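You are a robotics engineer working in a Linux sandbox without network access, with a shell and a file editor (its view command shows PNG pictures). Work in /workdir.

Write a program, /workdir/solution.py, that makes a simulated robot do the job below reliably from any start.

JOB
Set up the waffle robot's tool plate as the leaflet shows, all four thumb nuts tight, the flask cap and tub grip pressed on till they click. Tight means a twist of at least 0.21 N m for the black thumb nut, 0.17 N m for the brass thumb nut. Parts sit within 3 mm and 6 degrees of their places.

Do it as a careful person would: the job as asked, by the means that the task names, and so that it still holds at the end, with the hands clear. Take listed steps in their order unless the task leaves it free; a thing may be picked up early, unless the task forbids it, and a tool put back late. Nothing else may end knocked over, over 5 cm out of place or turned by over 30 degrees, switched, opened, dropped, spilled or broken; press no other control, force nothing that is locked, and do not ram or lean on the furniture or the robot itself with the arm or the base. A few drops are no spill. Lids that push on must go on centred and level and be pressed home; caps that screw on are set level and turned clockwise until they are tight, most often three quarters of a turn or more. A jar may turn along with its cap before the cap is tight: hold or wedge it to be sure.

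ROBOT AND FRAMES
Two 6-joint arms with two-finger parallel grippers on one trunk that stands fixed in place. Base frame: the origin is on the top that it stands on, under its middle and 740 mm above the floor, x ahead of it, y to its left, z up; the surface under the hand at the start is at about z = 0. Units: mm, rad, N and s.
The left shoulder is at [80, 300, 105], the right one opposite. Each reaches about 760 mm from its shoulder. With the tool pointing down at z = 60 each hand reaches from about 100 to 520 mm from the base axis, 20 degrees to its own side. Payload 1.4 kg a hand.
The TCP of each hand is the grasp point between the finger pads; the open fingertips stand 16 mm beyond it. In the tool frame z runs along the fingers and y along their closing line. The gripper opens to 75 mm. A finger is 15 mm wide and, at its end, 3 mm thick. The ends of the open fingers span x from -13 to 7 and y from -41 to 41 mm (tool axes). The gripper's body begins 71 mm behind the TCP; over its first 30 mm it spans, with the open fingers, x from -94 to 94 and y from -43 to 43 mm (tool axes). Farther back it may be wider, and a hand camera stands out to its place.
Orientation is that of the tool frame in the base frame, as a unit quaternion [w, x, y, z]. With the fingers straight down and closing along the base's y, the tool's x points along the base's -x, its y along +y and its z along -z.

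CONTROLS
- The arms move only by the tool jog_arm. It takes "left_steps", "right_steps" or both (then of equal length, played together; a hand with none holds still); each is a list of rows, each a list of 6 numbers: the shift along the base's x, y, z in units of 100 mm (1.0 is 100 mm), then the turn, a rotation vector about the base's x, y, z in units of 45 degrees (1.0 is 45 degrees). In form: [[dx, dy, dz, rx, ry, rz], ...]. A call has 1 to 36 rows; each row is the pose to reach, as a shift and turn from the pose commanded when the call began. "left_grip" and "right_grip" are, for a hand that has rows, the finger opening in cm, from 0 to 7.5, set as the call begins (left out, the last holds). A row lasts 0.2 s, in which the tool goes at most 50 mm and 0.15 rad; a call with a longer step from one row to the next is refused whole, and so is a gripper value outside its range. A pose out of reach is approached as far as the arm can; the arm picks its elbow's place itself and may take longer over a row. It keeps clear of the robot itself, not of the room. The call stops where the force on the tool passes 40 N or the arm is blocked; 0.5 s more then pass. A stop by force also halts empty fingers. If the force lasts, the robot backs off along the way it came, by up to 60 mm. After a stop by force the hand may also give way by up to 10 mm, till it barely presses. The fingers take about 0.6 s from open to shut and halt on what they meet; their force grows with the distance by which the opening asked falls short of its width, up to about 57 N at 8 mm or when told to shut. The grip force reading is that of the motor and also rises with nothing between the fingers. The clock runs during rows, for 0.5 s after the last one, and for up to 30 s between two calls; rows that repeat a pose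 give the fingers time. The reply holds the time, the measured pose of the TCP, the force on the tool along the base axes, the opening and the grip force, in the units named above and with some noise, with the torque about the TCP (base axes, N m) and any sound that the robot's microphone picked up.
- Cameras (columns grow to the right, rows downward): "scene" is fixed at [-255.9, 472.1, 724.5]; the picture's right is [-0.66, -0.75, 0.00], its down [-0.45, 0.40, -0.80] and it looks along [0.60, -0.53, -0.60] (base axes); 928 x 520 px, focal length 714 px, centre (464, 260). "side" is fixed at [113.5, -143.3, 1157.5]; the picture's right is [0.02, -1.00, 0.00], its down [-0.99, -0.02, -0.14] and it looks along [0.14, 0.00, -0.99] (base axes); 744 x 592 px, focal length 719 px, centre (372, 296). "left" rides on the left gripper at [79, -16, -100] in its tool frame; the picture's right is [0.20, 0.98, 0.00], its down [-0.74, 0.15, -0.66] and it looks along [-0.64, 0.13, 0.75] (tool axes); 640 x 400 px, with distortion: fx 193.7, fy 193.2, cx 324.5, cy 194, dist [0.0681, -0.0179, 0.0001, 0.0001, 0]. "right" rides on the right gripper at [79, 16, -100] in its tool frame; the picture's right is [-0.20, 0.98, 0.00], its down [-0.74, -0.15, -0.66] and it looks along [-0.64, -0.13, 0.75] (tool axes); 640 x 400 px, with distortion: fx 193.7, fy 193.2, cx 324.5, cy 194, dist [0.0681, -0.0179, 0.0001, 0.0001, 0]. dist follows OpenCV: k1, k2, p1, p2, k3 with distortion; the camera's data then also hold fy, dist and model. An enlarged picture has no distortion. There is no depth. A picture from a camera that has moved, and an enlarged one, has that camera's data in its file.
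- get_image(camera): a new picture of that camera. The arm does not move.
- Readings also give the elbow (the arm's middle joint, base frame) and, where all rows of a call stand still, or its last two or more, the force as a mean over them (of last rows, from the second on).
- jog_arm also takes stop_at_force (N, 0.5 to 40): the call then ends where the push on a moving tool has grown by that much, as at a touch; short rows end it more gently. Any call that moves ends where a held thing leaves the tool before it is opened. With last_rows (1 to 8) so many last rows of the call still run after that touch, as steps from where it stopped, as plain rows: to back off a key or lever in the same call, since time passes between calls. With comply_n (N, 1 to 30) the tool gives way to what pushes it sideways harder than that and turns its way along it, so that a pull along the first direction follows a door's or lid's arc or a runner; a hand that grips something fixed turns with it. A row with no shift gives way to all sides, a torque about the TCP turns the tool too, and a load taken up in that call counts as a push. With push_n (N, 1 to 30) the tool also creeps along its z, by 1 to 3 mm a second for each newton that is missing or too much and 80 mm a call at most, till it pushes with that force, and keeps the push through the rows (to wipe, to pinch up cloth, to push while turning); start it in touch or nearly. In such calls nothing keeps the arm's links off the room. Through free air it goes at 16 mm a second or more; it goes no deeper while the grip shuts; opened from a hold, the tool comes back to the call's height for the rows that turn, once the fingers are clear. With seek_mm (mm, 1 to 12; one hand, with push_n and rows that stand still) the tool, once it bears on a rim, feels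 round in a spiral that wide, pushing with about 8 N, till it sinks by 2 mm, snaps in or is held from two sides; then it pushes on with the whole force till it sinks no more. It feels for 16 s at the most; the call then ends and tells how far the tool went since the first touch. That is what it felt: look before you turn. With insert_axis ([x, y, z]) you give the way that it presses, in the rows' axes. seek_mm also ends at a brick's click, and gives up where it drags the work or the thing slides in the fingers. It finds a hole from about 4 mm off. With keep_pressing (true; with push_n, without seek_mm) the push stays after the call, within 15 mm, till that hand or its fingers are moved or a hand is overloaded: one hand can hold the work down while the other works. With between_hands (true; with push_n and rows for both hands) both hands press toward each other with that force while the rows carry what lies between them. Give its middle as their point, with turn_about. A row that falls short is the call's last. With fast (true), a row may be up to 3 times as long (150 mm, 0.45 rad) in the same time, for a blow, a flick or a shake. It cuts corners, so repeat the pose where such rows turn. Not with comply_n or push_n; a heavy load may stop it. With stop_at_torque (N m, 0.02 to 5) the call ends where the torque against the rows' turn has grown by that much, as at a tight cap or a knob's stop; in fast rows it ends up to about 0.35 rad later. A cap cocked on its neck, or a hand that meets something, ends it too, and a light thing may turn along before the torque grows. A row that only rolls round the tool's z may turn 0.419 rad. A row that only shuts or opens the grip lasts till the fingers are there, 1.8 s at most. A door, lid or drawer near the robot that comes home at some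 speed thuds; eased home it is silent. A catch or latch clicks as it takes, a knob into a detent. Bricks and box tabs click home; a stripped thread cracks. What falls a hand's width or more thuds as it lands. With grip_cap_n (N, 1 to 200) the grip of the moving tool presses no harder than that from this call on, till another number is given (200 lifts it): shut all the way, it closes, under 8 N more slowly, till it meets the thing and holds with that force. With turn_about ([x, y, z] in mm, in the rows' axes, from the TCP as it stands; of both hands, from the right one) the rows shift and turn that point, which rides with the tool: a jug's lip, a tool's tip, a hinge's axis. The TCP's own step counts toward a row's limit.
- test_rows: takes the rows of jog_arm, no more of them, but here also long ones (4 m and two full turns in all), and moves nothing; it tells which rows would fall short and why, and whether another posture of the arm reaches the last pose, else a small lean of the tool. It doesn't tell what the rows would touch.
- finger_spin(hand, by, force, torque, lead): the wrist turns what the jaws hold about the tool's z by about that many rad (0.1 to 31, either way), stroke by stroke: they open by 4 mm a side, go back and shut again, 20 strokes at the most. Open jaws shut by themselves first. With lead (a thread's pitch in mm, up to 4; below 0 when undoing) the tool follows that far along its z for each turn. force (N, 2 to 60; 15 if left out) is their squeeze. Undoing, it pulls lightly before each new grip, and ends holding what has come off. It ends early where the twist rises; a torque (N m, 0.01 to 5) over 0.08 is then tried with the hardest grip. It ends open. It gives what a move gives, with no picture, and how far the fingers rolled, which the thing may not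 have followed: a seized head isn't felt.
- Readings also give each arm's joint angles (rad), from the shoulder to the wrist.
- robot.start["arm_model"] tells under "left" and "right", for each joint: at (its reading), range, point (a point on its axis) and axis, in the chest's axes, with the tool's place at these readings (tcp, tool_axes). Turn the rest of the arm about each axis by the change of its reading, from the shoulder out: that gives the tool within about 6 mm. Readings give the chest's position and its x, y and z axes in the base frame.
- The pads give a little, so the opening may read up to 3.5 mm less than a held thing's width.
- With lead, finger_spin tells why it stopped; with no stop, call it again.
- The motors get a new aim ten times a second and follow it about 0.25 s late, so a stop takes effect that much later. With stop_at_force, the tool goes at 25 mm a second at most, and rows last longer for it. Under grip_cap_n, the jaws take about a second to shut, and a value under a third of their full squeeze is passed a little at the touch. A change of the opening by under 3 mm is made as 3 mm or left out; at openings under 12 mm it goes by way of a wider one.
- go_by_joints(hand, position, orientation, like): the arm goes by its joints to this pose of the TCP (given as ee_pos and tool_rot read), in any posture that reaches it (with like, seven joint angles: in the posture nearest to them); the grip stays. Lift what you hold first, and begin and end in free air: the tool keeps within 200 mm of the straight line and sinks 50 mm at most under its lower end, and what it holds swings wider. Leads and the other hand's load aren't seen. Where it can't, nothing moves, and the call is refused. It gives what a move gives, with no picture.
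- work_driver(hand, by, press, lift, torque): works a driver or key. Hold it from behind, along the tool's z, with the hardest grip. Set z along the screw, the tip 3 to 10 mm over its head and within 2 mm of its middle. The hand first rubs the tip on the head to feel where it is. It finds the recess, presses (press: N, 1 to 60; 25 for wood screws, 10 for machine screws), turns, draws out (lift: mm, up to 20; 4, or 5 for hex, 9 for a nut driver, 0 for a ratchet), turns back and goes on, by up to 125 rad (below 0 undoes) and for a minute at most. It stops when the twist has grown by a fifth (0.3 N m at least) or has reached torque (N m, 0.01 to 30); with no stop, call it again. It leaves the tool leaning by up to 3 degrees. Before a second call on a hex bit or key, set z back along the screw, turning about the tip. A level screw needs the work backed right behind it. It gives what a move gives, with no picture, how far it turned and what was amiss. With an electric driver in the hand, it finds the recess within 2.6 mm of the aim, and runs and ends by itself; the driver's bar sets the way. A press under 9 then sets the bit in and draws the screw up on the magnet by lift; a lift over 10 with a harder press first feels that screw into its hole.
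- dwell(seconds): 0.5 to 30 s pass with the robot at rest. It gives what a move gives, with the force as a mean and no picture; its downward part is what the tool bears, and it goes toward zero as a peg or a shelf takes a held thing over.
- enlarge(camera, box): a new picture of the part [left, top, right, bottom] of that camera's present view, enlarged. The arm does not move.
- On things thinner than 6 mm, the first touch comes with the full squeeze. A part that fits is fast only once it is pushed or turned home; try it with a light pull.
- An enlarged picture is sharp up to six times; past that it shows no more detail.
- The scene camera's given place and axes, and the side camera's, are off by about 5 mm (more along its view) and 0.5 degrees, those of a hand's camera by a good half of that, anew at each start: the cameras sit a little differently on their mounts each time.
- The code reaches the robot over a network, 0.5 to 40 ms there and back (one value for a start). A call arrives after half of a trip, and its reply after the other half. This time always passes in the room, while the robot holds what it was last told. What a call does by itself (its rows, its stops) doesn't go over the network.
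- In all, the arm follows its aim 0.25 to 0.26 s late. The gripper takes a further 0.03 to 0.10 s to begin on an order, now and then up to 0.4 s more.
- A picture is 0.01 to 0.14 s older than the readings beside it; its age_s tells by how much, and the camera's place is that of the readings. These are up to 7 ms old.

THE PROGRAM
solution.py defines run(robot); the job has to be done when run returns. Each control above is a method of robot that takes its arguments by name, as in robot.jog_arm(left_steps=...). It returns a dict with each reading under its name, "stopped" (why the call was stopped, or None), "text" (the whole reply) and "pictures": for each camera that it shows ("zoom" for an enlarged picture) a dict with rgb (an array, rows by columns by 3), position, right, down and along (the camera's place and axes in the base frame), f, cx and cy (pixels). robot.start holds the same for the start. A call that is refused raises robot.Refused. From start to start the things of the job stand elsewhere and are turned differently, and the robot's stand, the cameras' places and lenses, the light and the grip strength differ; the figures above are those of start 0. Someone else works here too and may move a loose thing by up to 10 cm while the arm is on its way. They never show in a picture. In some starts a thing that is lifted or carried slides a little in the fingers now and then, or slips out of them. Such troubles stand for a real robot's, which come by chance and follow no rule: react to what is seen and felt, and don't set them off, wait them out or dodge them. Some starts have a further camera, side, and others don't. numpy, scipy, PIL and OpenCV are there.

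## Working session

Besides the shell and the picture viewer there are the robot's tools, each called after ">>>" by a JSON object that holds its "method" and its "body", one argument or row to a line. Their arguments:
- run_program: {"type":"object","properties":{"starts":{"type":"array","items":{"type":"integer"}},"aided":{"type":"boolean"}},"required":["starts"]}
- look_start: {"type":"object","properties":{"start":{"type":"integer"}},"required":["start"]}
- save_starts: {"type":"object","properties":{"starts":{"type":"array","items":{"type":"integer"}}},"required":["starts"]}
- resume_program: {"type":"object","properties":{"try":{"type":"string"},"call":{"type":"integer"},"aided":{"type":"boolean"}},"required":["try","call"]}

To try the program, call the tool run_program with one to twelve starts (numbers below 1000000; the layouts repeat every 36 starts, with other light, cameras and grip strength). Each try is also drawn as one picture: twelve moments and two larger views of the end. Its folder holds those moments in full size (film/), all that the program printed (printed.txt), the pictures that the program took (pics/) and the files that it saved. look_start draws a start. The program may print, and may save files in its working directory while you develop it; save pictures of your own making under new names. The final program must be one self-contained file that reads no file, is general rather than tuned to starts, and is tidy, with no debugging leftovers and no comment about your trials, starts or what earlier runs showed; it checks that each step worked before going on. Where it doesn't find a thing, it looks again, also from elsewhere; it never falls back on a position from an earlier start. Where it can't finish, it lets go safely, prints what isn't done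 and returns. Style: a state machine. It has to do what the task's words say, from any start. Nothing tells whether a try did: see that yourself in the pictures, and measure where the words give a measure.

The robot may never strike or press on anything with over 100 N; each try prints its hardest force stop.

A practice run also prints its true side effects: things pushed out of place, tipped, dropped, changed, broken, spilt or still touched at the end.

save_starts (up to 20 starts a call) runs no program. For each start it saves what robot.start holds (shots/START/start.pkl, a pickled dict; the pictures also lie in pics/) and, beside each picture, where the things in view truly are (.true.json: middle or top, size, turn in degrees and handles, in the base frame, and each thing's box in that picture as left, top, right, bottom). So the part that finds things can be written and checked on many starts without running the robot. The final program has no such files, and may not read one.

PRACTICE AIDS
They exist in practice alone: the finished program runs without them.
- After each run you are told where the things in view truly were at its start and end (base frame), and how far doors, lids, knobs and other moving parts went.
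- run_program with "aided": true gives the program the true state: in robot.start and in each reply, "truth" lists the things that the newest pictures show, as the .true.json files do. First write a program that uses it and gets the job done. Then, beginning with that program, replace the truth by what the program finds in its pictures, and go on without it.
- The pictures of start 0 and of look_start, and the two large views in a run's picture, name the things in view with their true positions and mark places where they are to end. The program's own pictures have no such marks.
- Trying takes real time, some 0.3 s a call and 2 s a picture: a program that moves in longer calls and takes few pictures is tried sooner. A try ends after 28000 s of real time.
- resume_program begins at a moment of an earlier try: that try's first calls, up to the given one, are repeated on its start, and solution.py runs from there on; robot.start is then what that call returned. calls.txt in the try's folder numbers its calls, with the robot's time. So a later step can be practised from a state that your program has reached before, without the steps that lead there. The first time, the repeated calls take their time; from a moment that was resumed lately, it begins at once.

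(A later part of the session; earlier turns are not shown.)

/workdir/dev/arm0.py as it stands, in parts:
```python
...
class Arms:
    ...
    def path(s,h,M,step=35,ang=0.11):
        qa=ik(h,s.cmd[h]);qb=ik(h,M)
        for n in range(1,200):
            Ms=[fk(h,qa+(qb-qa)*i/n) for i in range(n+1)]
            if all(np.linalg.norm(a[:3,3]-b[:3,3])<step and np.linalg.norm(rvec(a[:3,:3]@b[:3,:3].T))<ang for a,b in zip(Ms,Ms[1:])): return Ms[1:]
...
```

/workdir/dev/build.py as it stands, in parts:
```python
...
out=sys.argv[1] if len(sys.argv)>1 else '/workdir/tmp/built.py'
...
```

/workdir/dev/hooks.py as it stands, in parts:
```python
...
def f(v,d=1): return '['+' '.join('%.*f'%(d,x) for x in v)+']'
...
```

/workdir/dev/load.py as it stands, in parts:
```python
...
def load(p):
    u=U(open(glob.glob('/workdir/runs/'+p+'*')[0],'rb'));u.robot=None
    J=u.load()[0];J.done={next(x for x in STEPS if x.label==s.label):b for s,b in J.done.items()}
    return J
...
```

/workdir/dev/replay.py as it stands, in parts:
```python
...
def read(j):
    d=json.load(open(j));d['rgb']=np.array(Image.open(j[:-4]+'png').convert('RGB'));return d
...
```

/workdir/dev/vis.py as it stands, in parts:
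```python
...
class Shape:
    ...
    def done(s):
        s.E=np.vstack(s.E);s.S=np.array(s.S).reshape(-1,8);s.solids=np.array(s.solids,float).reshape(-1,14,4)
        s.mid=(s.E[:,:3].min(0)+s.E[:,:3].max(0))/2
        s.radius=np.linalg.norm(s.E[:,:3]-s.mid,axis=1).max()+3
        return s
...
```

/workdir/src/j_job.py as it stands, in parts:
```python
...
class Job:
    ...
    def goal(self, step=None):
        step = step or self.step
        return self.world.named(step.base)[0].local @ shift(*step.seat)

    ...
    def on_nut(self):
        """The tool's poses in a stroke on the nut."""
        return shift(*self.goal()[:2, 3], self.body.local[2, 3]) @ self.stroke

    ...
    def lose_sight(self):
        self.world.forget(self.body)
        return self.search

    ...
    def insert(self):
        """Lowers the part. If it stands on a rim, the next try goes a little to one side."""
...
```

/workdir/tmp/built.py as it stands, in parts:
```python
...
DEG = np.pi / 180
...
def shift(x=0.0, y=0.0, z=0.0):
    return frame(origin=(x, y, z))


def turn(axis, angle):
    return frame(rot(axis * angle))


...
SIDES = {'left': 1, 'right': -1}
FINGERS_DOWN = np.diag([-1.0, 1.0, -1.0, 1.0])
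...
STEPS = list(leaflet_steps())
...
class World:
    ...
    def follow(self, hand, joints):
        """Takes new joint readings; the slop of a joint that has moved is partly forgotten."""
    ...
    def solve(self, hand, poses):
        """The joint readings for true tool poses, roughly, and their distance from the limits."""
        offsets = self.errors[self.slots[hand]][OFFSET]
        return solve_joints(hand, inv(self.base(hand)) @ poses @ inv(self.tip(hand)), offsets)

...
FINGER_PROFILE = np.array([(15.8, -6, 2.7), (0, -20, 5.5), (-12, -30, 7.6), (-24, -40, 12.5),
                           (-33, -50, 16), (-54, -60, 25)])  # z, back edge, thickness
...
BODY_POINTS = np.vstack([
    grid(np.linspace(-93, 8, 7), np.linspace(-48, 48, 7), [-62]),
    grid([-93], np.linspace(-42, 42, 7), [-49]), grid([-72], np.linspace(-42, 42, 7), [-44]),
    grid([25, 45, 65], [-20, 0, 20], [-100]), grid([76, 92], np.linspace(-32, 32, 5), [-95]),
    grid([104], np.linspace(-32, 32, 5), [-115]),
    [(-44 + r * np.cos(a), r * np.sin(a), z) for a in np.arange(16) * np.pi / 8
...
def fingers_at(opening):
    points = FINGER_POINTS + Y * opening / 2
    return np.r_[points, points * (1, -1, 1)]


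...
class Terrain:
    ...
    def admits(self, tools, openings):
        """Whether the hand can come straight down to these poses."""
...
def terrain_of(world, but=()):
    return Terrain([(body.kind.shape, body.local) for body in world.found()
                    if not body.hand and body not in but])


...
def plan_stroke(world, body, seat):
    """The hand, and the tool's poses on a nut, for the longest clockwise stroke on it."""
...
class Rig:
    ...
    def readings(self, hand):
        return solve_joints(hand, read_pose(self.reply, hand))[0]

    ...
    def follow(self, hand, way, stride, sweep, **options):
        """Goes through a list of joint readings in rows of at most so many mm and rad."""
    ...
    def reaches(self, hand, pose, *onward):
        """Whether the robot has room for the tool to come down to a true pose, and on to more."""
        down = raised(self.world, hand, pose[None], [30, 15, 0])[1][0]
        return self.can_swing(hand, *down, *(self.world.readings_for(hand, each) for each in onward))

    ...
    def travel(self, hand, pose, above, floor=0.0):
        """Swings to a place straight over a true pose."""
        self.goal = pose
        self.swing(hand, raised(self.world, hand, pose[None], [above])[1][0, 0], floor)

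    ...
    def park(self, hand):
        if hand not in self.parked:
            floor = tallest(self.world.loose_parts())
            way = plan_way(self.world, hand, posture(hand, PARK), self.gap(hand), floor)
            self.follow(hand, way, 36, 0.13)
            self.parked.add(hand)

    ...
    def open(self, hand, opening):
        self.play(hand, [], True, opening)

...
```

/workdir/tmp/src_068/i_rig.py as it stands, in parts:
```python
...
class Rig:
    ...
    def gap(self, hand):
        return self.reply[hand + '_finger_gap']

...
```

View /workdir/runs/071_start29/film.png

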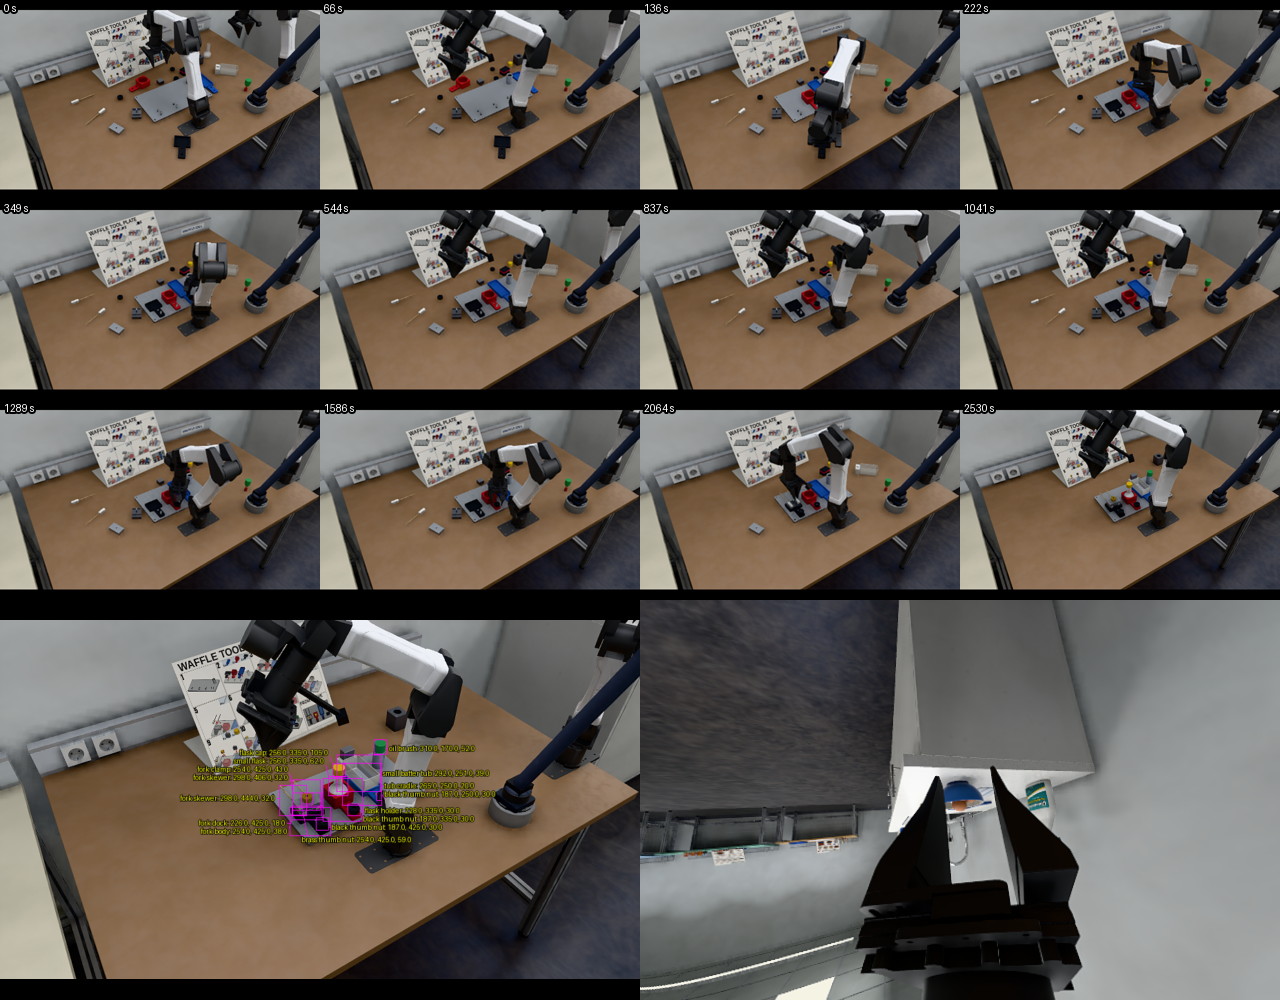

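```bash
cd /workdir; awk -F'[[|]' '$2>=575 && $2<=600' runs/071_start29/log.txt | grep -v test_rows | cut -c1-210 | head -50; grep -n "MOST_" src/j_job.py; sed -n '/^def plan_stroke/,$p' src/h_planner.py; sed -n '/def reach_nut/,/def press/p' src/j_job.py | head -110
```

```text
[575|945s]   view 151 left nut 0.88 holder 0.98
[576|946s]     jog_ar l 3 [0.1 1.1 -23.7]  -> [186.4 332.3 49.9] F [0 2 1] M [-0.01 0.01 -0.01] gap 39.6 0.0   t754
[576|946s]       at [0.2 -0.3 0.3]
[576|946s] RUN_DOWN [-0.1 0.1 7.4] 0.5
[577|948s]     jog_ar l 2 [-1.5 -0.3 0.3] {'grip_cap_n': 26, 'stop_at_torque': 0.1, 'fast': True, 'left_grip': 0.0} -> [186.0 332.5 49.9] F [2 0 0] M [0.04 -0.01 0.12] gap 27.0 21.8   t756
[577|948s]       at [0.2 -0.1 0.5]
[578|949s]     jog_ar l 2 [1.7 -0.4 -0.3] {'fast': True, 'left_grip': 4.0} -> [185.8 332.3 48.8] F [0 -0 -2] M [-0.02 -0.04 -0.02] gap 40.0 0.2   t757
[578|949s]       at [-0.2 -0.4 -0.7]
[579|950s]   view 152 left holder 1.00 nut 0.86
[579|950s] RUN_DOWN [-0.2 0.1 7.3] 0.5
[580|951s]     jog_ar l 2 [-1.7 1.8 0.8] {'grip_cap_n': 26, 'stop_at_torque': 0.1, 'fast': True, 'left_grip': 0.0} -> [186.0 332.3 49.0] F [4 2 0] M [-0.13 0.24 0.06] gap 26.8 28.3   t759
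[580|951s]       at [0.3 -0.9 -0.2]
[581|953s]     jog_ar l 2 [1.7 -0.3 -0.3] {'fast': True, 'left_grip': 4.0} -> [185.7 334.2 49.6] F [0 -0 -2] M [-0.01 0.02 -0.06] gap 39.8 0.1   t761
[581|953s]       at [-0.3 1.1 0.3]
[582|954s]   view 153 left holder 1.00 nut 0.87
[582|954s] RUN_DOWN [-0.2 0.1 7.3] 0.5
[583|956s]     jog_ar l 2 [-1.4 -0.6 0.1] {'grip_cap_n': 26, 'stop_at_torque': 0.1, 'fast': True, 'left_grip': 0.0} -> [185.2 333.1 49.3] F [0 -1 -0] M [0.01 -0.04 0.09] gap 26.7 21.4   t762
[583|956s]       at [-0.6 -0.2 0.1]
[584|957s]     jog_ar l 2 [1.8 -1.1 -0.4] {'fast': True, 'left_grip': 4.0} -> [186.1 332.7 49.8] F [3 -1 1] M [0.00 0.03 0.03] gap 39.6 0.0   t764
[584|957s]       at [-0.0 -0.4 0.5]
[585|958s]   view 154 left holder 1.00 nut 0.87
[585|958s] RUN_DOWN [-0.2 0.1 7.2] 0.5
[586|959s]     jog_ar l 2 [-1.9 0.4 -0.4] {'grip_cap_n': 26, 'stop_at_torque': 0.1, 'fast': True, 'left_grip': 0.0} -> [185.9 332.7 49.5] F [3 -0 -1] M [0.12 0.09 0.10] gap 26.9 27.8   t765
[586|959s]       at [0.3 -0.4 0.5]
[587|960s]     jog_ar l 2 [1.7 0.7 -0.2] {'fast': True, 'left_grip': 4.0} -> [186.0 332.8 49.3] F [3 0 2] M [-0.04 0.05 0.00] gap 39.9 0.1   t767
[587|960s]       at [0.1 -0.2 0.2]
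[588|961s]   view 155 left holder 1.00 nut 0.88
[588|961s] RUN_DOWN [-0.2 0.1 7.2] 0.5
[589|963s]     jog_ar l 2 [-1.7 0.6 0.1] {'grip_cap_n': 26, 'stop_at_torque': 0.1, 'fast': True, 'left_grip': 0.0} -> [185.7 333.2 48.9] F [3 1 0] M [-0.05 0.21 0.05] gap 26.9 22.1   t769
[589|963s]       at [-0.0 -0.1 -0.1]
[590|964s]     jog_ar l 2 [1.7 -0.2 -0.3] {'fast': True, 'left_grip': 4.0} -> [186.3 334.0 48.7] F [-2 -0 -1] M [0.03 0.00 -0.09] gap 39.9 0.0   t770
[590|964s]       at [0.3 0.8 -0.4]
[591|965s]   view 156 left holder 1.00 nut 0.86
[591|965s] RUN_DOWN [-0.2 0.1 7.2] 0.5
[592|967s]     jog_ar l 2 [-1.9 -0.6 0.6] {'grip_cap_n': 26, 'stop_at_torque': 0.1, 'fast': True, 'left_grip': 0.0} -> [185.5 333.0 49.4] F [-2 3 -1] M [-0.26 0.08 0.05] gap 26.7 22.6   t772
[592|967s]       at [-0.3 -0.2 0.4]
[593|968s]     jog_ar l 2 [1.8 -1.0 -0.4] {'fast': True, 'left_grip': 4.0} -> [186.2 332.7 49.6] F [-2 -1 -0] M [0.02 0.04 -0.06] gap 39.6 0.0   t773
[593|968s]       at [0.1 -0.4 0.5]
[594|969s]   view 157 left holder 0.99 nut 0.86
[594|969s] RUN_DOWN [-0.2 0.1 7.1] 0.5
[595|970s]     jog_ar l 2 [-2.0 0.1 -0.4] {'grip_cap_n': 26, 'stop_at_torque': 0.1, 'fast': True, 'left_grip': 0.0} -> [185.9 332.3 49.6] F [4 1 5] M [-0.09 0.29 0.09] gap 26.9 27.7   t775
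[595|970s]       at [0.3 -0.5 0.8]
[596|971s]     jog_ar l 2 [1.7 0.4 -0.2] {'fast': True, 'left_grip': 4.0} -> [185.7 333.2 48.0] F [-3 -2 -2] M [0.02 0.05 -0.04] gap 39.9 0.0   t776
[596|971s]       at [-0.2 0.3 -0.9]
[597|972s]   view 158 left holder 1.00 nut 0.87
[597|972s] RUN_DOWN [-0.2 0.1 7.2] 0.5
[598|975s]     jog_ar l 2 [-1.4 0.5 1.2] {'grip_cap_n': 26, 'stop_at_torque': 0.1, 'fast': True, 'left_grip': 0.0} -> [185.5 333.1 48.1] F [3 3 -1] M [-0.04 -0.06 0.12] gap 26.9 21.6   t778
[598|975s]       at [-0.3 0.0 -0.9]
[599|976s]     jog_ar l 2 [1.8 -1.1 -0.4] {'fast': True, 'left_grip': 4.0} -> [185.9 332.2 48.5] F [-4 -1 -2] M [0.00 0.06 -0.02] gap 39.9 0.1   t779
[599|976s]       at [-0.2 -0.8 -0.6]
13:MOST_TRIES, MOST_MISHAPS, MOST_PROBES = 12, 10, 16
46:                state = self.back_off if self.mishaps < MOST_MISHAPS + 4 else self.abandon
250:        if self.tries > MOST_TRIES or self.mishaps >= MOST_MISHAPS:
381:        if self.probes > MOST_PROBES or not self.can_place():
442:        body.fell |= self.probes > MOST_PROBES
def plan_stroke(world, body, seat):
    """The hand, and the tool's poses on a nut, for the longest clockwise stroke on it."""
    pinch = body.kind.pinches[0]
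    grasp = shift(z=pinch.centre[2] - pinch.depth + FINGER_PROFILE[0, 0] + 0.5) @ FINGERS_DOWN
    grasps = np.array([turn(Z, -angle * DEG) @ grasp for angle in range(0, 720, 5)])
    tools = shift(*seat) @ grasps
    free = terrain_of(world, but=[body]).admits(tools, np.full(len(tools), pinch.width + 12))
    strokes = []
    for hand in SIDES:
        good = free & (np.minimum(*(world.solve(hand, shift(z=z) @ tools)[1] for z in (0, 25))) > 5 * DEG)
        for fits, run in itertools.groupby(range(len(tools)), good.__getitem__):
            strokes.append((hand, grasps[list(run) if fits else []]))
    return max(strokes, key=lambda stroke: len(stroke[1]))


def raised(world, hand, tools, heights):
    """Tool poses lifted by each of the heights and leant outward as far as the arm needs it.

    Gives the poses, their joint readings and whether they are in reach, as [pose, height].
    """
    outward = unit((tools[:, :3, 3] - shoulder(hand)) * (1, 1, 0))
    leans = np.cross(outward, Z)[:, None] * (np.arange(0, 70, 2) * DEG)[:, None]
    turns = Rotation.from_rotvec(leans.reshape(-1, 3)).as_matrix().reshape(len(tools), 1, -1, 3, 3)
    poses = np.tile(tools[:, None, None], (1, len(heights), turns.shape[2], 1, 1))
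    poses[..., :3, :3] = turns @ poses[..., :3, :3]
    poses[..., 2, 3] += np.array(heights)[:, None]
    joints, spare = world.solve(hand, poses)
    good = spare >= np.clip(world.solve(hand, tools)[1], 0, 1.5 * DEG)[:, None, None] - 1e-6
    first = (*np.indices(good.shape[:2]), np.where(good.any(2), good.argmax(2), spare.argmax(2)))
    return poses[first], joints[first], good.any(2)


def plan_lookouts(world, point, used):
    """Hands and their joint readings by how well they show a point, away from the eyes already used."""
    arms, wrists = ((-25, 12), (-10, 5), (5, -5), (20, -20), (35, -42)), ((0, 0), (20, -90), (-20, 90))
    postures = [(hand, posture(hand, (yaw, *arm, pitch, *wrist))) for hand, yaw, arm, pitch, wrist
                in itertools.product(SIDES, range(-80, 91, 10), arms, (-6, -25), wrists)]
    tools = np.array([tool_pose(hand, joints) for hand, joints in postures])
    cameras = tools @ np.array([camera_mount(hand) for hand, _ in postures])
    eyes = cameras[:, :3, 3]
    seen = np.einsum('nab,na->nb', cameras[:, :3, :3], point - eyes)
    costs = 250 * norm(unit(seen) - unit(np.array([0, -0.2, 1]))) + abs(norm(seen) - 260)
    costs += 250 * sum(ramp(norm(eyes - eye), 170, 40) for eye in used)
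    heights = np.maximum(terrain_of(world).broad, 100)
    costs[Terrain.gap(heights, tools, np.r_[BODY_POINTS, fingers_at(OPEN)]) < 30] = np.inf
    return [postures[i] for i in np.argsort(costs) if np.isfinite(costs[i])]


def swung(body):
    """Points, in the tool's frame, that a held part may take up if it swings between the fingers."""
    points = apply(body.local, outline_points(body.kind.shape))
    angles = np.linspace(-body.sway, body.sway, 2 * round(body.sway / (30 * DEG)) + 1)
    return np.vstack([apply(about(PADS, np.r_[0, 0, 0, angle * Y]), points) for angle in angles])


def plan_way(world, hand, goal, opening, floor=0.0):
    """Joint readings that take the hand and its load over everything to the goal readings."""
    start = world.joints[hand]
    line = np.linspace(start, goal, int(max(abs(goal - start) * (30, 30, 25, 20, 20, 11))) + 2)
    tools = np.array([world.tool(hand, joints) for joints in line])
    loads = [swung(body) for body in world.found() if body.hand == hand]
    points = np.vstack([BODY_POINTS, fingers_at(opening)[::3], *loads])
    poses, joints, in_reach = raised(world, hand, tools, np.arange(0, 330, 10))
    joints += (line - world.solve(hand, tools)[0])[:, None]
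    terrain = terrain_of(world)
    floor = max(floor, PLATE_TOP, min(tallest(world.missing()), 140))
    blocked = terrain.gap(np.maximum(terrain.broad, floor), poses, points) < 14
    levels = np.arange(blocked.shape[1])
    needs = np.minimum((blocked * (levels + 1)).max(1), (in_reach * levels).max(1))
    index = np.arange(len(line))
    chosen = (needs - np.maximum(abs(index[:, None] - index) - 1, 0)).max(1)
    chosen = np.minimum(chosen, (in_reach * levels).max(1))
    return np.r_[joints[0, :chosen[0]], joints[index, chosen], joints[-1, :chosen[-1]][::-1]]
    def reach_nut(self):
        rig, body = self.rig, self.body
        self.hand, self.stroke = plan_stroke(self.world, body, self.goal()[:3, 3])
        rig.travel(self.hand, self.on_nut()[0], 25)
        rig.open(self.hand, body.kind.core[0] + 12)
        self.inspect()
        rig.settle(self.hand, self.on_nut()[0], 1.5)
        self.strokes, self.drags = 0, []
        return self.run_down

    def run_down(self):
        """One stroke with a light grip, which ends where the nut begins to bear."""
        rig, hand, body = self.rig, self.hand, self.body
        self.strokes += 1
        if self.strokes > 20 or (body.local - self.goal())[2, 3] < -3:
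            rig.rise(hand, 28, touching=True)
            return self.lose_sight()
        drops = np.arange(len(self.stroke)) * self.step.lead / 72
        poses = [shift(z=-drop) @ pose for drop, pose in zip(drops, self.on_nut())]
        free = rig.trace(hand, poses, 8, 0.38, touching=True, opening=0, grip_cap_n=26, stop_at_torque=0.1,
                         fast=True)
        drag = rig.reply[hand + '_moment'][2]
        if free:
            body.local = shift(z=-drops[-1]) @ body.local
            self.drags.append(drag)
        self.turn_back()
        return self.run_down if free and drag < np.median(self.drags) + 0.1 else self.tighten

    def tighten(self):
        """Turns the nut in small steps with a firm grip until the twist is well over its mark."""
        rig, hand, twists = self.rig, self.hand, [0, 0]
        rig.shut(hand, self.body.kind.squeeze)
        for pose in self.on_nut()[1:15]:
            rig.glide(hand, pose, touching=True)
            twists.append(rig.reply[hand + '_moment'][2] - np.median(self.drags or [0.1]))
            if min(twists[-2:]) > max(1.5 * self.step.twist, 0.28):
                break
        if min(twists[-2:]) < 1.25 * self.step.twist:
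            self.turn_back()
            return self.run_down
        if self.base.kind.play:
            self.ease_back(pose)
        rig.open(hand, self.body.kind.core[0] + 12)
        rig.rise(hand, 28)
        self.see_nut()
        return self.check

    def check(self):
        body = self.body
        if body.kind.name == 'clamp' and self.placed(2) and self.reseats < 3:
            askew = body.local[:3, 2] @ self.goal()[:3, 2] < np.cos(1.8 * DEG)
            if (askew or (body.local - self.goal())[2, 3] > 1) and self.plan(plan_aside):
                return self.reseat
        if not self.placed():
            return self.choose
        twins = body.local @ body.kind.symmetries
        body.local = twins[norm(rotvec(inv(self.goal()) @ twins)).argmin()]
        body.fitted, body.misses = True, 0
        self.tries, self.settings, self.world.shunned = 0, 0, []
        self.done[self.step] = body
        return self.choose

    def reseat(self):
        """A clamp that sits askew or high lies on a skewer that is not home. Both are set in anew."""
        self.reseats += 1
        for step in [step for step in self.done if step.part == 'skewer']:
            skewer = self.done.pop(step)
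            skewer.fitted, skewer.doubted = False, True
        return self.approach

    def audit(self):
        """Looks the whole plate over once more."""
        plate = self.world.named('plate')[0].local
        points = apply(plate, grid(range(-170, 171, 20), range(-100, 101, 20), (0, 110)))
        self.audited = True
        for along in (-100, 0, 100):
            view = self.view_from(self.rig.look_out(apply(plate, (along, 0, 40))), points)
            if view:
                self.world.observe(view)
        return self.choose

    def lose_load(self):
        self.world.forget(self.body)
        self.rig.open(self.hand, OPEN)
        self.rig.rise(self.hand, 30, touching=True)
        return self.search

    def back_off(self):
        """After an unforeseen touch or a refused move, goes up and takes stock."""
        hand = self.rig.moving
        if hand == self.hand:
            self.world.shunned.append((hand, self.rig.goal))
        self.rig.rise(hand, 30, touching=True)
        if self.rig.load(hand):
            return self.put_back
        self.look_round(hand, 1.4)
        return self.choose

    def finish(self):
        for hand in SIDES:
            self.rig.park(hand)
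        return self.report

    def abandon(self):
        """When the arms can no longer be led, lowers a load until it touches, lets go and lifts off."""
        for hand in SIDES:
            if self.rig.load(hand):
                height = (self.world.tool(hand) - self.refuges[0])[2, 3]
                self.rig.jog(hand, -max(height, 0), stop_at_force=12)
                self.rig.jog(hand, 0, **{hand + '_grip': release_opening(self.move.width) / 10})
```

```bash
cd /workdir; ls runs/071_start29/*.pkl | sed -n 1,400p | grep -E "reach_nut|choose" | head -40 | tr '\n' ' '; echo; awk -F'[[|]' '$2>=1375 && $2<=1398' runs/071_start29/log.txt | grep -v test_rows | cut -c1-170 | tail -32; cat dev/load.py; sed -n '/^class Terrain/,/^def terrain_of/p' src/f_world2.py; sed -n 28,56p src/j_job.py
```

```text
runs/071_start29/s0059_choose.pkl runs/071_start29/s0085_choose.pkl runs/071_start29/s0111_choose.pkl runs/071_start29/s0134_choose.pkl runs/071_start29/s0162_choose.pkl runs/071_start29/s0186_choose.pkl runs/071_start29/s0268_choose.pkl runs/071_start29/s0352_choose.pkl runs/071_start29/s0436_choose.pkl runs/071_start29/s0520_choose.pkl runs/071_start29/s0550_choose.pkl runs/071_start29/s0572_choose.pkl runs/071_start29/s0650_choose.pkl runs/071_start29/s0729_choose.pkl runs/071_start29/s0808_choose.pkl runs/071_start29/s0888_choose.pkl runs/071_start29/s0967_choose.pkl runs/071_start29/s1046_choose.pkl runs/071_start29/s1125_choose.pkl runs/071_start29/s1204_choose.pkl runs/071_start29/s1283_choose.pkl runs/071_start29/s1362_choose.pkl runs/071_start29/s1396_choose.pkl runs/071_start29/s1422_choose.pkl runs/071_start29/s1462_choose.pkl runs/071_start29/s1486_choose.pkl runs/071_start29/s1511_choose.pkl runs/071_start29/s1534_choose.pkl runs/071_start29/s1561_choose.pkl runs/071_start29/s1592_choose.pkl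 runs/071_start29/s1618_choose.pkl runs/071_start29/s1643_choose.pkl runs/071_start29/s1693_choose.pkl runs/071_start29/s1718_choose.pkl runs/071_start29/s1746_choose.pkl runs/071_start29/s1768_choose.pkl runs/071_start29/s1791_choose.pkl runs/071_start29/s1817_choose.pkl runs/071_start29/s1842_choose.pkl runs/071_start29/s1871_choose.pkl 
[1380|2367s]       at [-0.3 0.5 0.3]
[1381|2368s]     jog_ar l 2 [1.7 -1.5 0.1] {'fast': True, 'left_grip': 4.0} -> [186.2 331.9 42.7] F [1 -1 0] M [0.00 0.05 -0.08] gap 39.9 0.0   t1808
[1381|2368s]       at [0.1 -1.3 0.8]
[1382|2369s]   view 386 left holder 0.98 plate 0.89 nut 0.85
[1382|2369s] TIGHTEN [-0.2 0.2 -0.0] 0.8
[1383|2371s]     jog_ar l 1 [0.0 0.0 0.0] {'grip_cap_n': 200.0, 'left_grip': 0.0} -> [186.7 332.0 42.5] F [-2 1 1] M [-0.09 -0.16 -0.01] gap 26.7 57.4   t1809
[1384|2372s]     jog_ar l 2 [-1.8 1.3 -0.5]  -> [186.3 332.1 42.3] F [2 -0 4] M [0.31 -0.17 0.13] gap 26.7 57.1   t1810
[1384|2372s]       at [0.3 -1.1 0.5]
[1385|2374s]     jog_ar l 2 [-0.1 -0.0 -0.1]  -> [186.0 332.3 42.3] F [0 -2 0] M [0.19 -0.24 0.24] gap 26.7 57.0   t1811
[1385|2374s]       at [0.2 -0.9 0.5]
[1386|2376s]     jog_ar l 2 [1.8 0.6 -0.1] {'fast': True, 'left_grip': 4.0} -> [185.8 333.0 41.5] F [-3 -0 -2] M [-0.06 0.06 -0.03] gap 39.6 0.1   t1812
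[1386|2376s]       at [-0.4 -0.2 -0.4]
[1387|2376s]   view 387 left holder 0.98 plate 0.90 nut 0.84
[1387|2377s] RUN_DOWN [-0.2 0.1 -0.1] 0.8
[1388|2378s]     jog_ar l 2 [-1.8 0.1 0.4] {'grip_cap_n': 26, 'stop_at_torque': 0.1, 'fast': True, 'left_grip': 0.0} -> [186.5 332.9 42.1] F [-2 -1 -1] M [-0.04 -0.05 -0.
[1388|2378s]       at [0.9 -0.5 0.5]
[1389|2379s]     jog_ar l 2 [0.3 1.7 -0.3] {'fast': True, 'left_grip': 4.0} -> [185.8 333.4 41.3] F [-3 -0 -0] M [0.00 0.03 -0.03] gap 39.5 0.1   t1816
[1389|2379s]       at [-0.1 0.1 -0.5]
[1390|2380s]   view 388 left holder 0.96 plate 0.89 nut 0.84
[1390|2380s] TIGHTEN [-0.2 0.2 0.0] 0.8
[1391|2382s]     jog_ar l 1 [0.0 0.0 0.0] {'grip_cap_n': 200.0, 'left_grip': 0.0} -> [185.5 333.8 41.1] F [-2 -1 -1] M [-0.20 0.21 -0.09] gap 26.3 56.9   t1817
[1392|2384s]     jog_ar l 2 [-1.1 0.3 0.8]  -> [185.3 332.9 41.4] F [2 2 1] M [0.13 -0.27 0.37] gap 26.1 56.9   t1818
[1392|2384s]       at [-0.6 -0.7 -0.5]
[1393|2385s]     jog_ar l 2 [-0.0 -1.0 -0.2]  -> [185.0 332.5 41.4] F [1 3 -1] M [-0.21 0.12 0.55] gap 26.3 57.2   t1819
[1393|2385s]       at [-0.7 -1.0 -0.4]
[1394|2386s]     jog_ar l 1 [0.0 0.0 0.0] {'left_grip': 4.0} -> [185.7 333.7 41.6] F [-1 -0 -1] M [0.07 -0.01 0.04] gap 40.2 0.2   t1820
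[1395|2386s]     jog_ar l 4 [0.5 0.0 28.3]  -> [185.7 334.1 70.0] F [1 0 -2] M [0.09 -0.06 0.01] gap 40.2 0.1   t1821
[1395|2386s]       at [-0.1 0.5 0.4]
[1396|2387s]   view 389 left holder 0.96 plate 0.88 nut 0.88
[1396|2387s] CHECK [-0.2 0.2 0.1] 0.8
[1396|2387s] CHOOSE black nut of the fork dock try 0 missing []
[1398|2388s] APPROACH nut left w28+14 tilt 0 skew 0 at [464 173 -0] -> final
import sys,glob
sys.path[:0]=['/workdir/src','/workdir/dev']
from hooks import *
def load(p):
    u=U(open(glob.glob('/workdir/runs/'+p+'*')[0],'rb'));u.robot=None
    J=u.load()[0];J.done={next(x for x in STEPS if x.label==s.label):b for s,b in J.done.items()}
    return J
def show(J,names=None):
    P=inv(J.world.named('plate')[0].local)
    for b in J.world.found():
        if (b.fitted or b.hand) and not names or names and b.kind.name in names:
            T=P@J.world.pose(b);print('  %-7s'%b.kind.name,f(T[:3,3]),f(rotvec(T)/DEG))
from data import draw
def pics(run):
    out=[]
    for j in sorted(glob.glob('/workdir/runs/%s/pics/*_zoom.json'%run)):
        d=json.load(open(j));d['file']=j[:-4]+'png';out.append(d)
    return out
def last_view(J,run,hand=None):
    hand=hand or J.hand;p=(read_pose(J.rig.reply,hand)@camera_mount(hand))[:3,3]
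    d=min(pics(run),key=lambda d:norm(np.array(d['position'])-p))
    d['rgb']=np.array(Image.open(d['file']).convert('RGB'))
    return J.rig._view(hand,d),d['file']
def overlay(v,items,sc=2,gamma=0.7,rad=10):
    im=(255*(v.rgb/255.)**gamma).astype(np.uint8)
    im=cv2.resize(im,None,fx=sc,fy=sc,interpolation=cv2.INTER_CUBIC)
    for P,c in items:
        u,z=v.project(P)
        for p in u[(z>10)&v.within(u)]: cv2.circle(im,tuple(int(round(x*16)) for x in (p+.5)*sc-.5),rad,c,-1,cv2.LINE_AA,4)
    return im
def onplane(v,T,px,axis,value):
    "back-project pixel to the plane local[axis]=value"
    e=apply(inv(T),v.eye);d=T[:3,:3].T@v.pose[:3,:3]@np.r_[(np.array(px)-v.centre)/v.focal,1]
    return e+d*(value-e[axis])/d[axis]
class Terrain:
    """The height of everything on the table, widened by a narrow and by a broad margin."""
    CORNER, SIZE = np.array([-400.0, -1000.0]), (1300, 2000)

    def __init__(self, things, room=True):
        self.things = things
        heights = np.zeros(self.SIZE, np.float32)
        if room:
            heights[int(770 - self.CORNER[0]):] = 600
            for x, y, radius, height in ((0, 0, 58, 75), (-25, 0, 45, 600), (60, 300, 52, 190),
                                         (60, -300, 52, 190)):
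                cv2.circle(heights, self._cells(np.array([x, y]))[::-1].tolist(), radius, height, -1)
            for side in (1, -1):
                (x0, y0), (x1, y1) = self._cells(np.array([(15, 300 * side - 105), (105, 300 * side + 105)]))
                np.maximum(heights[x0:x1, y0:y1], 14, out=heights[x0:x1, y0:y1])
        for shape, pose in things:
            for corners, planes in zip(shape.solids, shape.planes):
                self._add(heights, apply(pose, corners), planes @ inv(pose))
        self.bare = heights
        self.narrow, self.broad = (
            cv2.dilate(heights, cv2.getStructuringElement(cv2.MORPH_ELLIPSE, (size, size)))
            for size in (5, 19))

    def including(self, body):
        return Terrain([*self.things, (body.kind.shape, body.local)])

    @classmethod
    def _cells(cls, points):
        cells = (points[..., :2] + (0.5 - cls.CORNER).astype(np.float32)).astype(np.int32)
        return np.clip(cells, 0, np.array(cls.SIZE, np.int32) - 1)

    def _add(self, heights, corners, planes):
        cells = self._cells(corners)
        low, high = cells.min(0), cells.max(0) + 1
        inside = np.zeros(high - low, np.uint8)
        cv2.fillConvexPoly(inside, cv2.convexHull(cells[:, ::-1] - low[::-1]), 1)
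        x, y = (np.arange(a, b) + offset for a, b, offset in zip(low, high, self.CORNER))
        top = np.full(inside.shape, corners[:, 2].max())
        for a, b, c, d in planes[planes[:, 2] > 0.3]:
            top = np.minimum(top, -(a * x[:, None] + b * y + d) / c)
        patch = heights[low[0]:high[0], low[1]:high[1]]
        np.maximum(patch, top * inside, out=patch, casting='unsafe')

    @classmethod
    def under(cls, heights, poses, points):
        """Points that ride with each of the poses: their own heights and those beneath them."""
        placed = (np.c_[points, np.ones(len(points))].astype(np.float32)
                  @ np.swapaxes(poses[..., :3, :], -1, -2).astype(np.float32))
        cells = cls._cells(placed)
        return placed[..., 2], heights[cells[..., 0], cells[..., 1]]

    @classmethod
    def gap(cls, heights, poses, points):
        return np.subtract(*cls.under(heights, poses, points)).min(-1)

    def admits(self, tools, openings):
        """Whether the hand can come straight down to these poses."""
        free = self.gap(self.broad, tools, BODY_POINTS) > 4
        for opening in np.unique(openings):
            chosen = free & (openings == opening)
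            free[chosen] = self.gap(self.narrow, tools[chosen], fingers_at(opening)) > 1.1
        return free


def tallest(bodies):
    return max((np.vstack(body.kind.shape.solids)[:, 2].max() for body in bodies), default=0.0)


def terrain_of(world, but=()):
        self.done, self.audited = {}, False
        self.grasps = {kind: Grasps(kind) for kind in KINDS.values() if kind.pinches}
        self.body = self.hand = self.move = self.stroke = self.view = None
        self.refuges = []  # the tool's poses in which the held part can be left if things go wrong
        self.tries = self.settings = self.probes = self.strokes = 0  # all within the present step
        self.surveys = self.mishaps = self.reseats = 0
        self.hover, self.drags = 0.0, []
        self.places = PLACES  # all but those where a guess has come to nothing

    def run(self):
        state = self.survey
        while state:
            try:
                state = state()
            except Slipped:
                state = self.lose_load
            except (Blocked, self.rig.robot.Refused):
                self.mishaps += 1
                state = self.back_off if self.mishaps < MOST_MISHAPS + 4 else self.abandon

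    # -- what the states share

    @property
    def steps(self):
        return [step for step in STEPS if step not in self.done]

    @property
    def step(self):
        return self.steps[0]
```

```bash
cd /workdir; cat > tmp/st1.py <<'E'
import sys; sys.path.insert(0,'/workdir/dev')
from load import *
for name in ('s0186','s0572','s1422','s1643'):
    J=load('071_start29/'+name); w=J.world
    body=J.body; seat=J.goal()[:3,3]
    pinch=body.kind.pinches[0]
    grasp = shift(z=pinch.centre[2] - pinch.depth + FINGER_PROFILE[0, 0] + 0.5) @ FINGERS_DOWN
    angles=np.arange(0,360,5)
    grasps = np.array([turn(Z, -a * DEG) @ grasp for a in angles])
    tools=shift(*seat)@grasps
    t=terrain_of(w,but=[body])
    print(name,body.kind.name,f(seat),'stroke',len(plan_stroke(w,body,seat)[1]))
    row=lambda m:''.join('#' if x else '.' for x in m)
    print(' body broad ',row(t.gap(t.broad,tools,BODY_POINTS)>4))
    print(' body narrow',row(t.gap(t.narrow,tools,BODY_POINTS)>4))
    for o in (12,8): print(' fingers %2d '%o,row(t.gap(t.narrow,tools,fingers_at(pinch.width+o))>1.1))
    for h in SIDES:
        for z in (0,25): print(' %5s z%2d  '%(h,z),row(w.solve(h,shift(z=z)@tools)[1]>5*DEG), round(w.solve(h,shift(z=z)@tools)[1].max()/DEG,1))
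E
python3 tmp/st1.py; grep -n "BODY_POINTS =" -B8 -A6 src/*.py | head -50; sed -n '/def turn_back/,/^$/p' src/j_job.py
```

```text
s0186 nut [186.2 246.7 22.2] stroke 7
 body broad  ..............######..........................................#######...
 body narrow .............#########......................................#########...
 fingers 12  ########################################################################
 fingers  8  ########################################################################
  left z 0   ###############################....................##################### 28.8
  left z25   ###############################....................##################### 22.4
 right z 0   ........................................................................ -6.7
 right z25   ........................................................................ -8.8
s0572 nut [186.1 332.7 22.1] stroke 3
 body broad  .......###...............................................###............
 body narrow ......#######.........................................#######...........
 fingers 12  ########################################################################
 fingers  8  ########################################################################
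  left z 0   ########################...................############################# 28.5
  left z25   ########################...................############################# 22.1
 right z 0   ........................................................................ -6.7
 right z25   ........................................................................ -7.4
s1422 nut [186.1 423.7 22.1] stroke 50
 body broad  #################......................#################################
 body narrow ###################.................####################################
 fingers 12  ########################################################################
 fingers  8  ########################################################################
  left z 0   #################.....................################################## 31.6
  left z25   #################.....................################################## 25.4
 right z 0   ........................................................................ -6.7
 right z25   ........................................................................ -6.7
s1643 brass [253.2 424.0 51.5] stroke 49
 body broad  ########################################################################
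 body narrow ########################################################################
 fingers 12  ########################################################################
 fingers  8  ########################################################################
  left z 0   ###################......................############################### 25.2
  left z25   ###################.......................############################## 19.5
 right z 0   ........................................................................ -6.7
 right z25   ........................................................................ -7.8
src/f_world2.py-11-    levels = np.r_[np.arange(15.8, -13, -4.0), np.arange(-18, -55, -6.0)]
src/f_world2.py-12-    back, thick = (np.interp(-levels, -FINGER_PROFILE[:, 0], FINGER_PROFILE[:, i]) for i in (1, 2))
src/f_world2.py-13-    points = [(x, y, z) for z, rear, out in zip(levels, back, thick)
src/f_world2.py-14-              for x, y in ((6, 0), (6, out), (-4, out), ((rear - 4) / 2, out), (rear, out / 2), (rear, 0))]
src/f_world2.py-15-    return np.array(points + [(1, 0, 15.8), (1, 2.7, 15.8)])
src/f_world2.py-16-
src/f_world2.py-17-
src/f_world2.py-18-FINGER_POINTS = finger_points()
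src/f_world2.py:19:BODY_POINTS = np.vstack([
src/f_world2.py-20-    grid(np.linspace(-93, 8, 7), np.linspace(-48, 48, 7), [-62]),
src/f_world2.py-21-    grid([-93], np.linspace(-42, 42, 7), [-49]), grid([-72], np.linspace(-42, 42, 7), [-44]),
src/f_world2.py-22-    grid([25, 45, 65], [-20, 0, 20], [-100]), grid([76, 92], np.linspace(-32, 32, 5), [-95]),
src/f_world2.py-23-    grid([104], np.linspace(-32, 32, 5), [-115]),
src/f_world2.py-24-    [(-44 + r * np.cos(a), r * np.sin(a), z) for a in np.arange(16) * np.pi / 8
src/f_world2.py-25-     for r, z in ((45, -100), (95, -140))]])
    def turn_back(self):
        """Lets go of the nut and returns to the stroke's start."""
        poses, tool = self.on_nut(), self.world.tool(self.hand)
        nearest = norm(rotvec(inv(tool) @ poses)).argmin()
        self.rig.trace(self.hand, poses[nearest::-1], 8, 0.38, opening=self.body.kind.core[0] + 12, fast=True)
        self.see_nut()
```

```bash
cd /workdir; cat > tmp/st2.py <<'E'
sys.path.insert(0,'/workdir/dev')
u=U(open('/workdir/runs/071_start29/s0572_choose.pkl','rb'));u.robot=R
K=u.load()[0]; w=K.world; rig=J.rig
K.done={next(x for x in STEPS if x.label==s.label):b for s,b in K.done.items()}
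J.world=rig.world=w
for h in SIDES: w.follow(h,rig.readings(h))
for h in SIDES: rig.park(h)
rig.open('left',40)
body=K.body; seat=K.goal()[:3,3]; pinch=body.kind.pinches[0]
grasp = shift(z=pinch.centre[2] - pinch.depth + FINGER_PROFILE[0, 0] + 0.5) @ FINGERS_DOWN
P=lambda i,z=0: shift(*seat)@shift(z=z)@turn(Z,-5*i*DEG)@grasp
for mid in (8,58):
  for z in (0,8):
    log('RES',mid,z,''.join('#' if rig.reaches('left',P(mid,z),*[P(j,z) for j in np.linspace(mid,i,4)]) else '.' for i in range(mid-10,mid+11)))
E
echo '{"keep":0,"pics":0,"nosurvey":1,"script":"/workdir/tmp/st2.py"}' > dev/cfg.json; grep -n "^import\|^from" tmp/built.py; grep -n "strokes" src/j_job.py; grep -n "admits" src/*.py | cut -c1-120
```

```text
8:import copy
9:import itertools
10:import re
11:from dataclasses import dataclass
12:from functools import cached_property
14:import cv2
15:import numpy as np
16:from scipy.spatial import ConvexHull
17:from scipy.spatial.transform import Rotation
32:        self.tries = self.settings = self.probes = self.strokes = 0  # all within the present step
454:        self.strokes, self.drags = 0, []
460:        self.strokes += 1
461:        if self.strokes > 20 or (body.local - self.goal())[2, 3] < -3:
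src/f_world2.py:93:    def admits(self, tools, openings):
src/h_planner.py:67:                clear[clear] = terrain.admits(tools[clear], openings[clear])
src/h_planner.py:88:        tried[tried] = terrain.admits(tools[tried], openings[grasp[tried]])
src/h_planner.py:248:        return terrain.admits(tools, openings) & (np.array(spares) > 2 * DEG)
src/h_planner.py:275:    free = terrain_of(world, but=[body]).admits(tools, np.full(len(tools), pinch.width + 12))
```

>>> {"method": "run_program", "body": {
  "starts": [29]
}}

```text
start 29: the program ran to its end; ended at 23 s after 87 calls; force stops 0; side effects: none; picture: runs/072_start29/film.png
truly, at the start (base frame, mm): fork dock middle [-12.0, 445.0, 6.0], turned -128.0 degrees; flask holder middle [434.0, 409.0, 18.0], turned -172.0 degrees; tub cradle middle [270.0, 90.0, 8.0], turned -91.0 degrees; fork body middle [258.0, 516.0, 23.0], turned -29.0 degrees; fork skewer middle [343.0, 690.0, 6.0], turned 23.0 degrees; fork skewer middle [496.0, 693.0, 6.0], turned -177.0 degrees; fork clamp middle [220.0, 637.0, 8.0], turned -156.0 degrees; small flask middle [468.0, -89.0, 46.0], turned -143.0 degrees; small batter tub middle [283.0, -73.0, 23.0], turned -43.0 degrees; corded pull block middle [405.0, 129.0, 16.0], turned -79.0 degrees; oil brush middle [111.0, -54.0, 36.0], turned -157.0 degrees; black thumb nut middle [463.0, 173.0, 8.0], turned -117.0 degrees; black thumb nut middle [379.0, 205.0, 8.0], turned -154.0 degrees; black thumb nut middle [400.0, 535.0, 8.0], turned 132.0 degrees; brass thumb nut middle [120.0, 221.0, 8.0], turned -132.0 degrees; flask cap middle [453.0, 51.0, 9.0], turned 124.0 degrees
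truly, at the end (base frame, mm): fork dock middle [-12.0, 445.0, 6.0], turned -128.0 degrees; flask holder middle [434.0, 409.0, 18.0], turned -172.0 degrees; tub cradle middle [270.0, 90.0, 8.0], turned -91.0 degrees; fork body middle [258.0, 516.0, 23.0], turned -29.0 degrees; fork skewer middle [343.0, 690.0, 6.0], turned 23.0 degrees; fork skewer middle [496.0, 693.0, 6.0], turned -177.0 degrees; fork clamp middle [220.0, 637.0, 8.0], turned -156.0 degrees; small flask middle [468.0, -89.0, 46.0], turned -143.0 degrees; small batter tub middle [283.0, -73.0, 23.0], turned -43.0 degrees; corded pull block middle [405.0, 129.0, 16.0], turned -79.0 degrees; oil brush middle [111.0, -54.0, 36.0], turned -157.0 degrees; black thumb nut middle [463.0, 173.0, 8.0], turned -117.0 degrees; black thumb nut middle [379.0, 205.0, 8.0], turned -154.0 degrees; black thumb nut middle [400.0, 535.0, 8.0], turned 132.0 degrees; brass thumb nut middle [120.0, 221.0, 8.0], turned -132.0 degrees; flask cap middle [453.0, 51.0, 9.0], turned 124.0 degrees
real 33 cpu 14 MB 157
```

```bash
cd /workdir; grep RES runs/072_start29/log.txt | cut -c1-200
```

```text
[24|12s] RES 8 0 .......##############
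[45|19s] RES 8 8 .......##############
[66|25s] RES 58 0 ####################.
[87|32s] RES 58 8 #####################
```

```bash
cd /workdir; rm -rf tmp/src_071; cp -r src tmp/src_071; python3 - <<'E'
def sub(p,old,new):
    s=open(p).read(); assert s.count(old)==1,(p,old); open(p,'w').write(s.replace(old,new))
sub('src/f_world2.py','''    def admits(self, tools, openings):
        """Whether the hand can come straight down to these poses."""
        free = self.gap(self.broad, tools, BODY_POINTS) > 4
''','''    def admits(self, tools, openings, closely=False):
        """Whether the hand can come straight down to these poses."""
        free = self.gap(self.narrow if closely else self.broad, tools, BODY_POINTS) > 4
''')
sub('src/h_planner.py','''    """The hand, and the tool's poses on a nut, for the longest clockwise stroke on it."""
''','''    """The hand, and the tool's poses on a nut, for the longest clockwise stroke on it.

    Where that would be under 20 degrees, the hand's body may come a little nearer to what is round it.
    """
''')
sub('src/h_planner.py','''    free = terrain_of(world, but=[body]).admits(tools, np.full(len(tools), pinch.width + 12))
    strokes = []
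    for hand in SIDES:
        good = free & (np.minimum(*(world.solve(hand, shift(z=z) @ tools)[1] for z in (0, 25))) > 5 * DEG)
        for fits, run in itertools.groupby(range(len(tools)), good.__getitem__):
            strokes.append((hand, grasps[list(run) if fits else []]))
    return max(strokes, key=lambda stroke: len(stroke[1]))
''','''    terrain, openings = terrain_of(world, but=[body]), np.full(len(tools), pinch.width + 12)
    roomy, close = terrain.admits(tools, openings), terrain.admits(tools, openings, closely=True)
    strokes = []
    for free in (roomy, close & np.roll(close, 1) & np.roll(close, -1)):
        for hand in SIDES:
            spare = np.minimum(*(world.solve(hand, shift(z=z) @ tools)[1] for z in (0, 25)))
            for fits, run in itertools.groupby(range(len(tools)), (free & (spare > 5 * DEG)).__getitem__):
                strokes.append((hand, grasps[list(run) if fits else []]))
        if any(len(stroke) >= 5 for _, stroke in strokes):
            break
    return max(strokes, key=lambda stroke: len(stroke[1]))
''')
sub('src/j_job.py','self.probes = self.strokes = 0','self.probes = self.turns = 0')
sub('src/j_job.py','''        rig.travel(self.hand, self.on_nut()[0], 25)
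''','''        if len(self.stroke) < 3:
            return self.lose_sight()
        rig.travel(self.hand, self.on_nut()[0], 25)
''')
sub('src/j_job.py','self.strokes, self.drags = 0, []','self.turns, self.drags = 0, []')
sub('src/j_job.py','''        self.strokes += 1
        if self.strokes > 20 or''','''        self.turns += len(self.stroke) / 72
        if self.turns > 14 or''')
E
grep -n "strokes" src/*.py dev/hooks.py | cut -c1-120
cat > tmp/st3.py <<'E'
import sys,glob,os; sys.path.insert(0,'/workdir/dev')
from load import *
for name in ('s0186','s0572','s0650','s0967','s1362','s1422','s1643'):
    J=load('071_start29/'+name); w=J.world
    seat=J.goal()[:3,3]; out=[]
    for dx in (0,-2,-4):
        h,s=plan_stroke(w,J.body,seat+dx*X); out.append((h,len(s),round(np.degrees(np.arctan2(*s[0][[1,0],0]))) if len(s) else None))
    print(name,f(seat),out)
E
python3 tmp/st3.py; python3 dev/build.py; python3 tmp/unused.py; awk 'length>110' tmp/built.py; python3 -m pyflakes tmp/built.py 2>&1 | head; grep -n "open(\|import os\|import sys\|truth\|print(" tmp/built.py | grep -v "rig.open\|def open\|self.open"
```

```text
src/h_planner.py:280:    strokes = []
src/h_planner.py:285:                strokes.append((hand, grasps[list(run) if fits else []]))
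src/h_planner.py:286:        if any(len(stroke) >= 5 for _, stroke in strokes):
src/h_planner.py:288:    return max(strokes, key=lambda stroke: len(stroke[1]))
s0186 [186.2 246.7 22.2] [('left', 7, -130), ('left', 6, 110), ('left', 6, 110)]
s0572 [186.1 332.7 22.1] [('left', 5, 145), ('left', 5, 145), ('left', 4, 145)]
s0650 [186.1 332.7 22.1] [('left', 5, 145), ('left', 5, 145), ('left', 4, 145)]
s0967 [186.3 333.2 22.1] [('left', 5, 145), ('left', 5, 145), ('left', 4, 145)]
s1362 [186.6 333.6 22.1] [('left', 5, 145), ('left', 5, 145), ('left', 4, 145)]
s1422 [186.1 423.7 22.1] [('left', 50, -15), ('left', 49, -15), ('left', 49, -15)]
s1643 [253.2 424.0 51.5] [('left', 49, -30), ('left', 50, -25), ('left', 50, -25)]
/workdir/tmp/built.py 3099 lines
unused: []
dups []
python3.13: No module named pyflakes
3095:        print(f'Not done: {undone}.' if undone else 'The plate is set up.')
```

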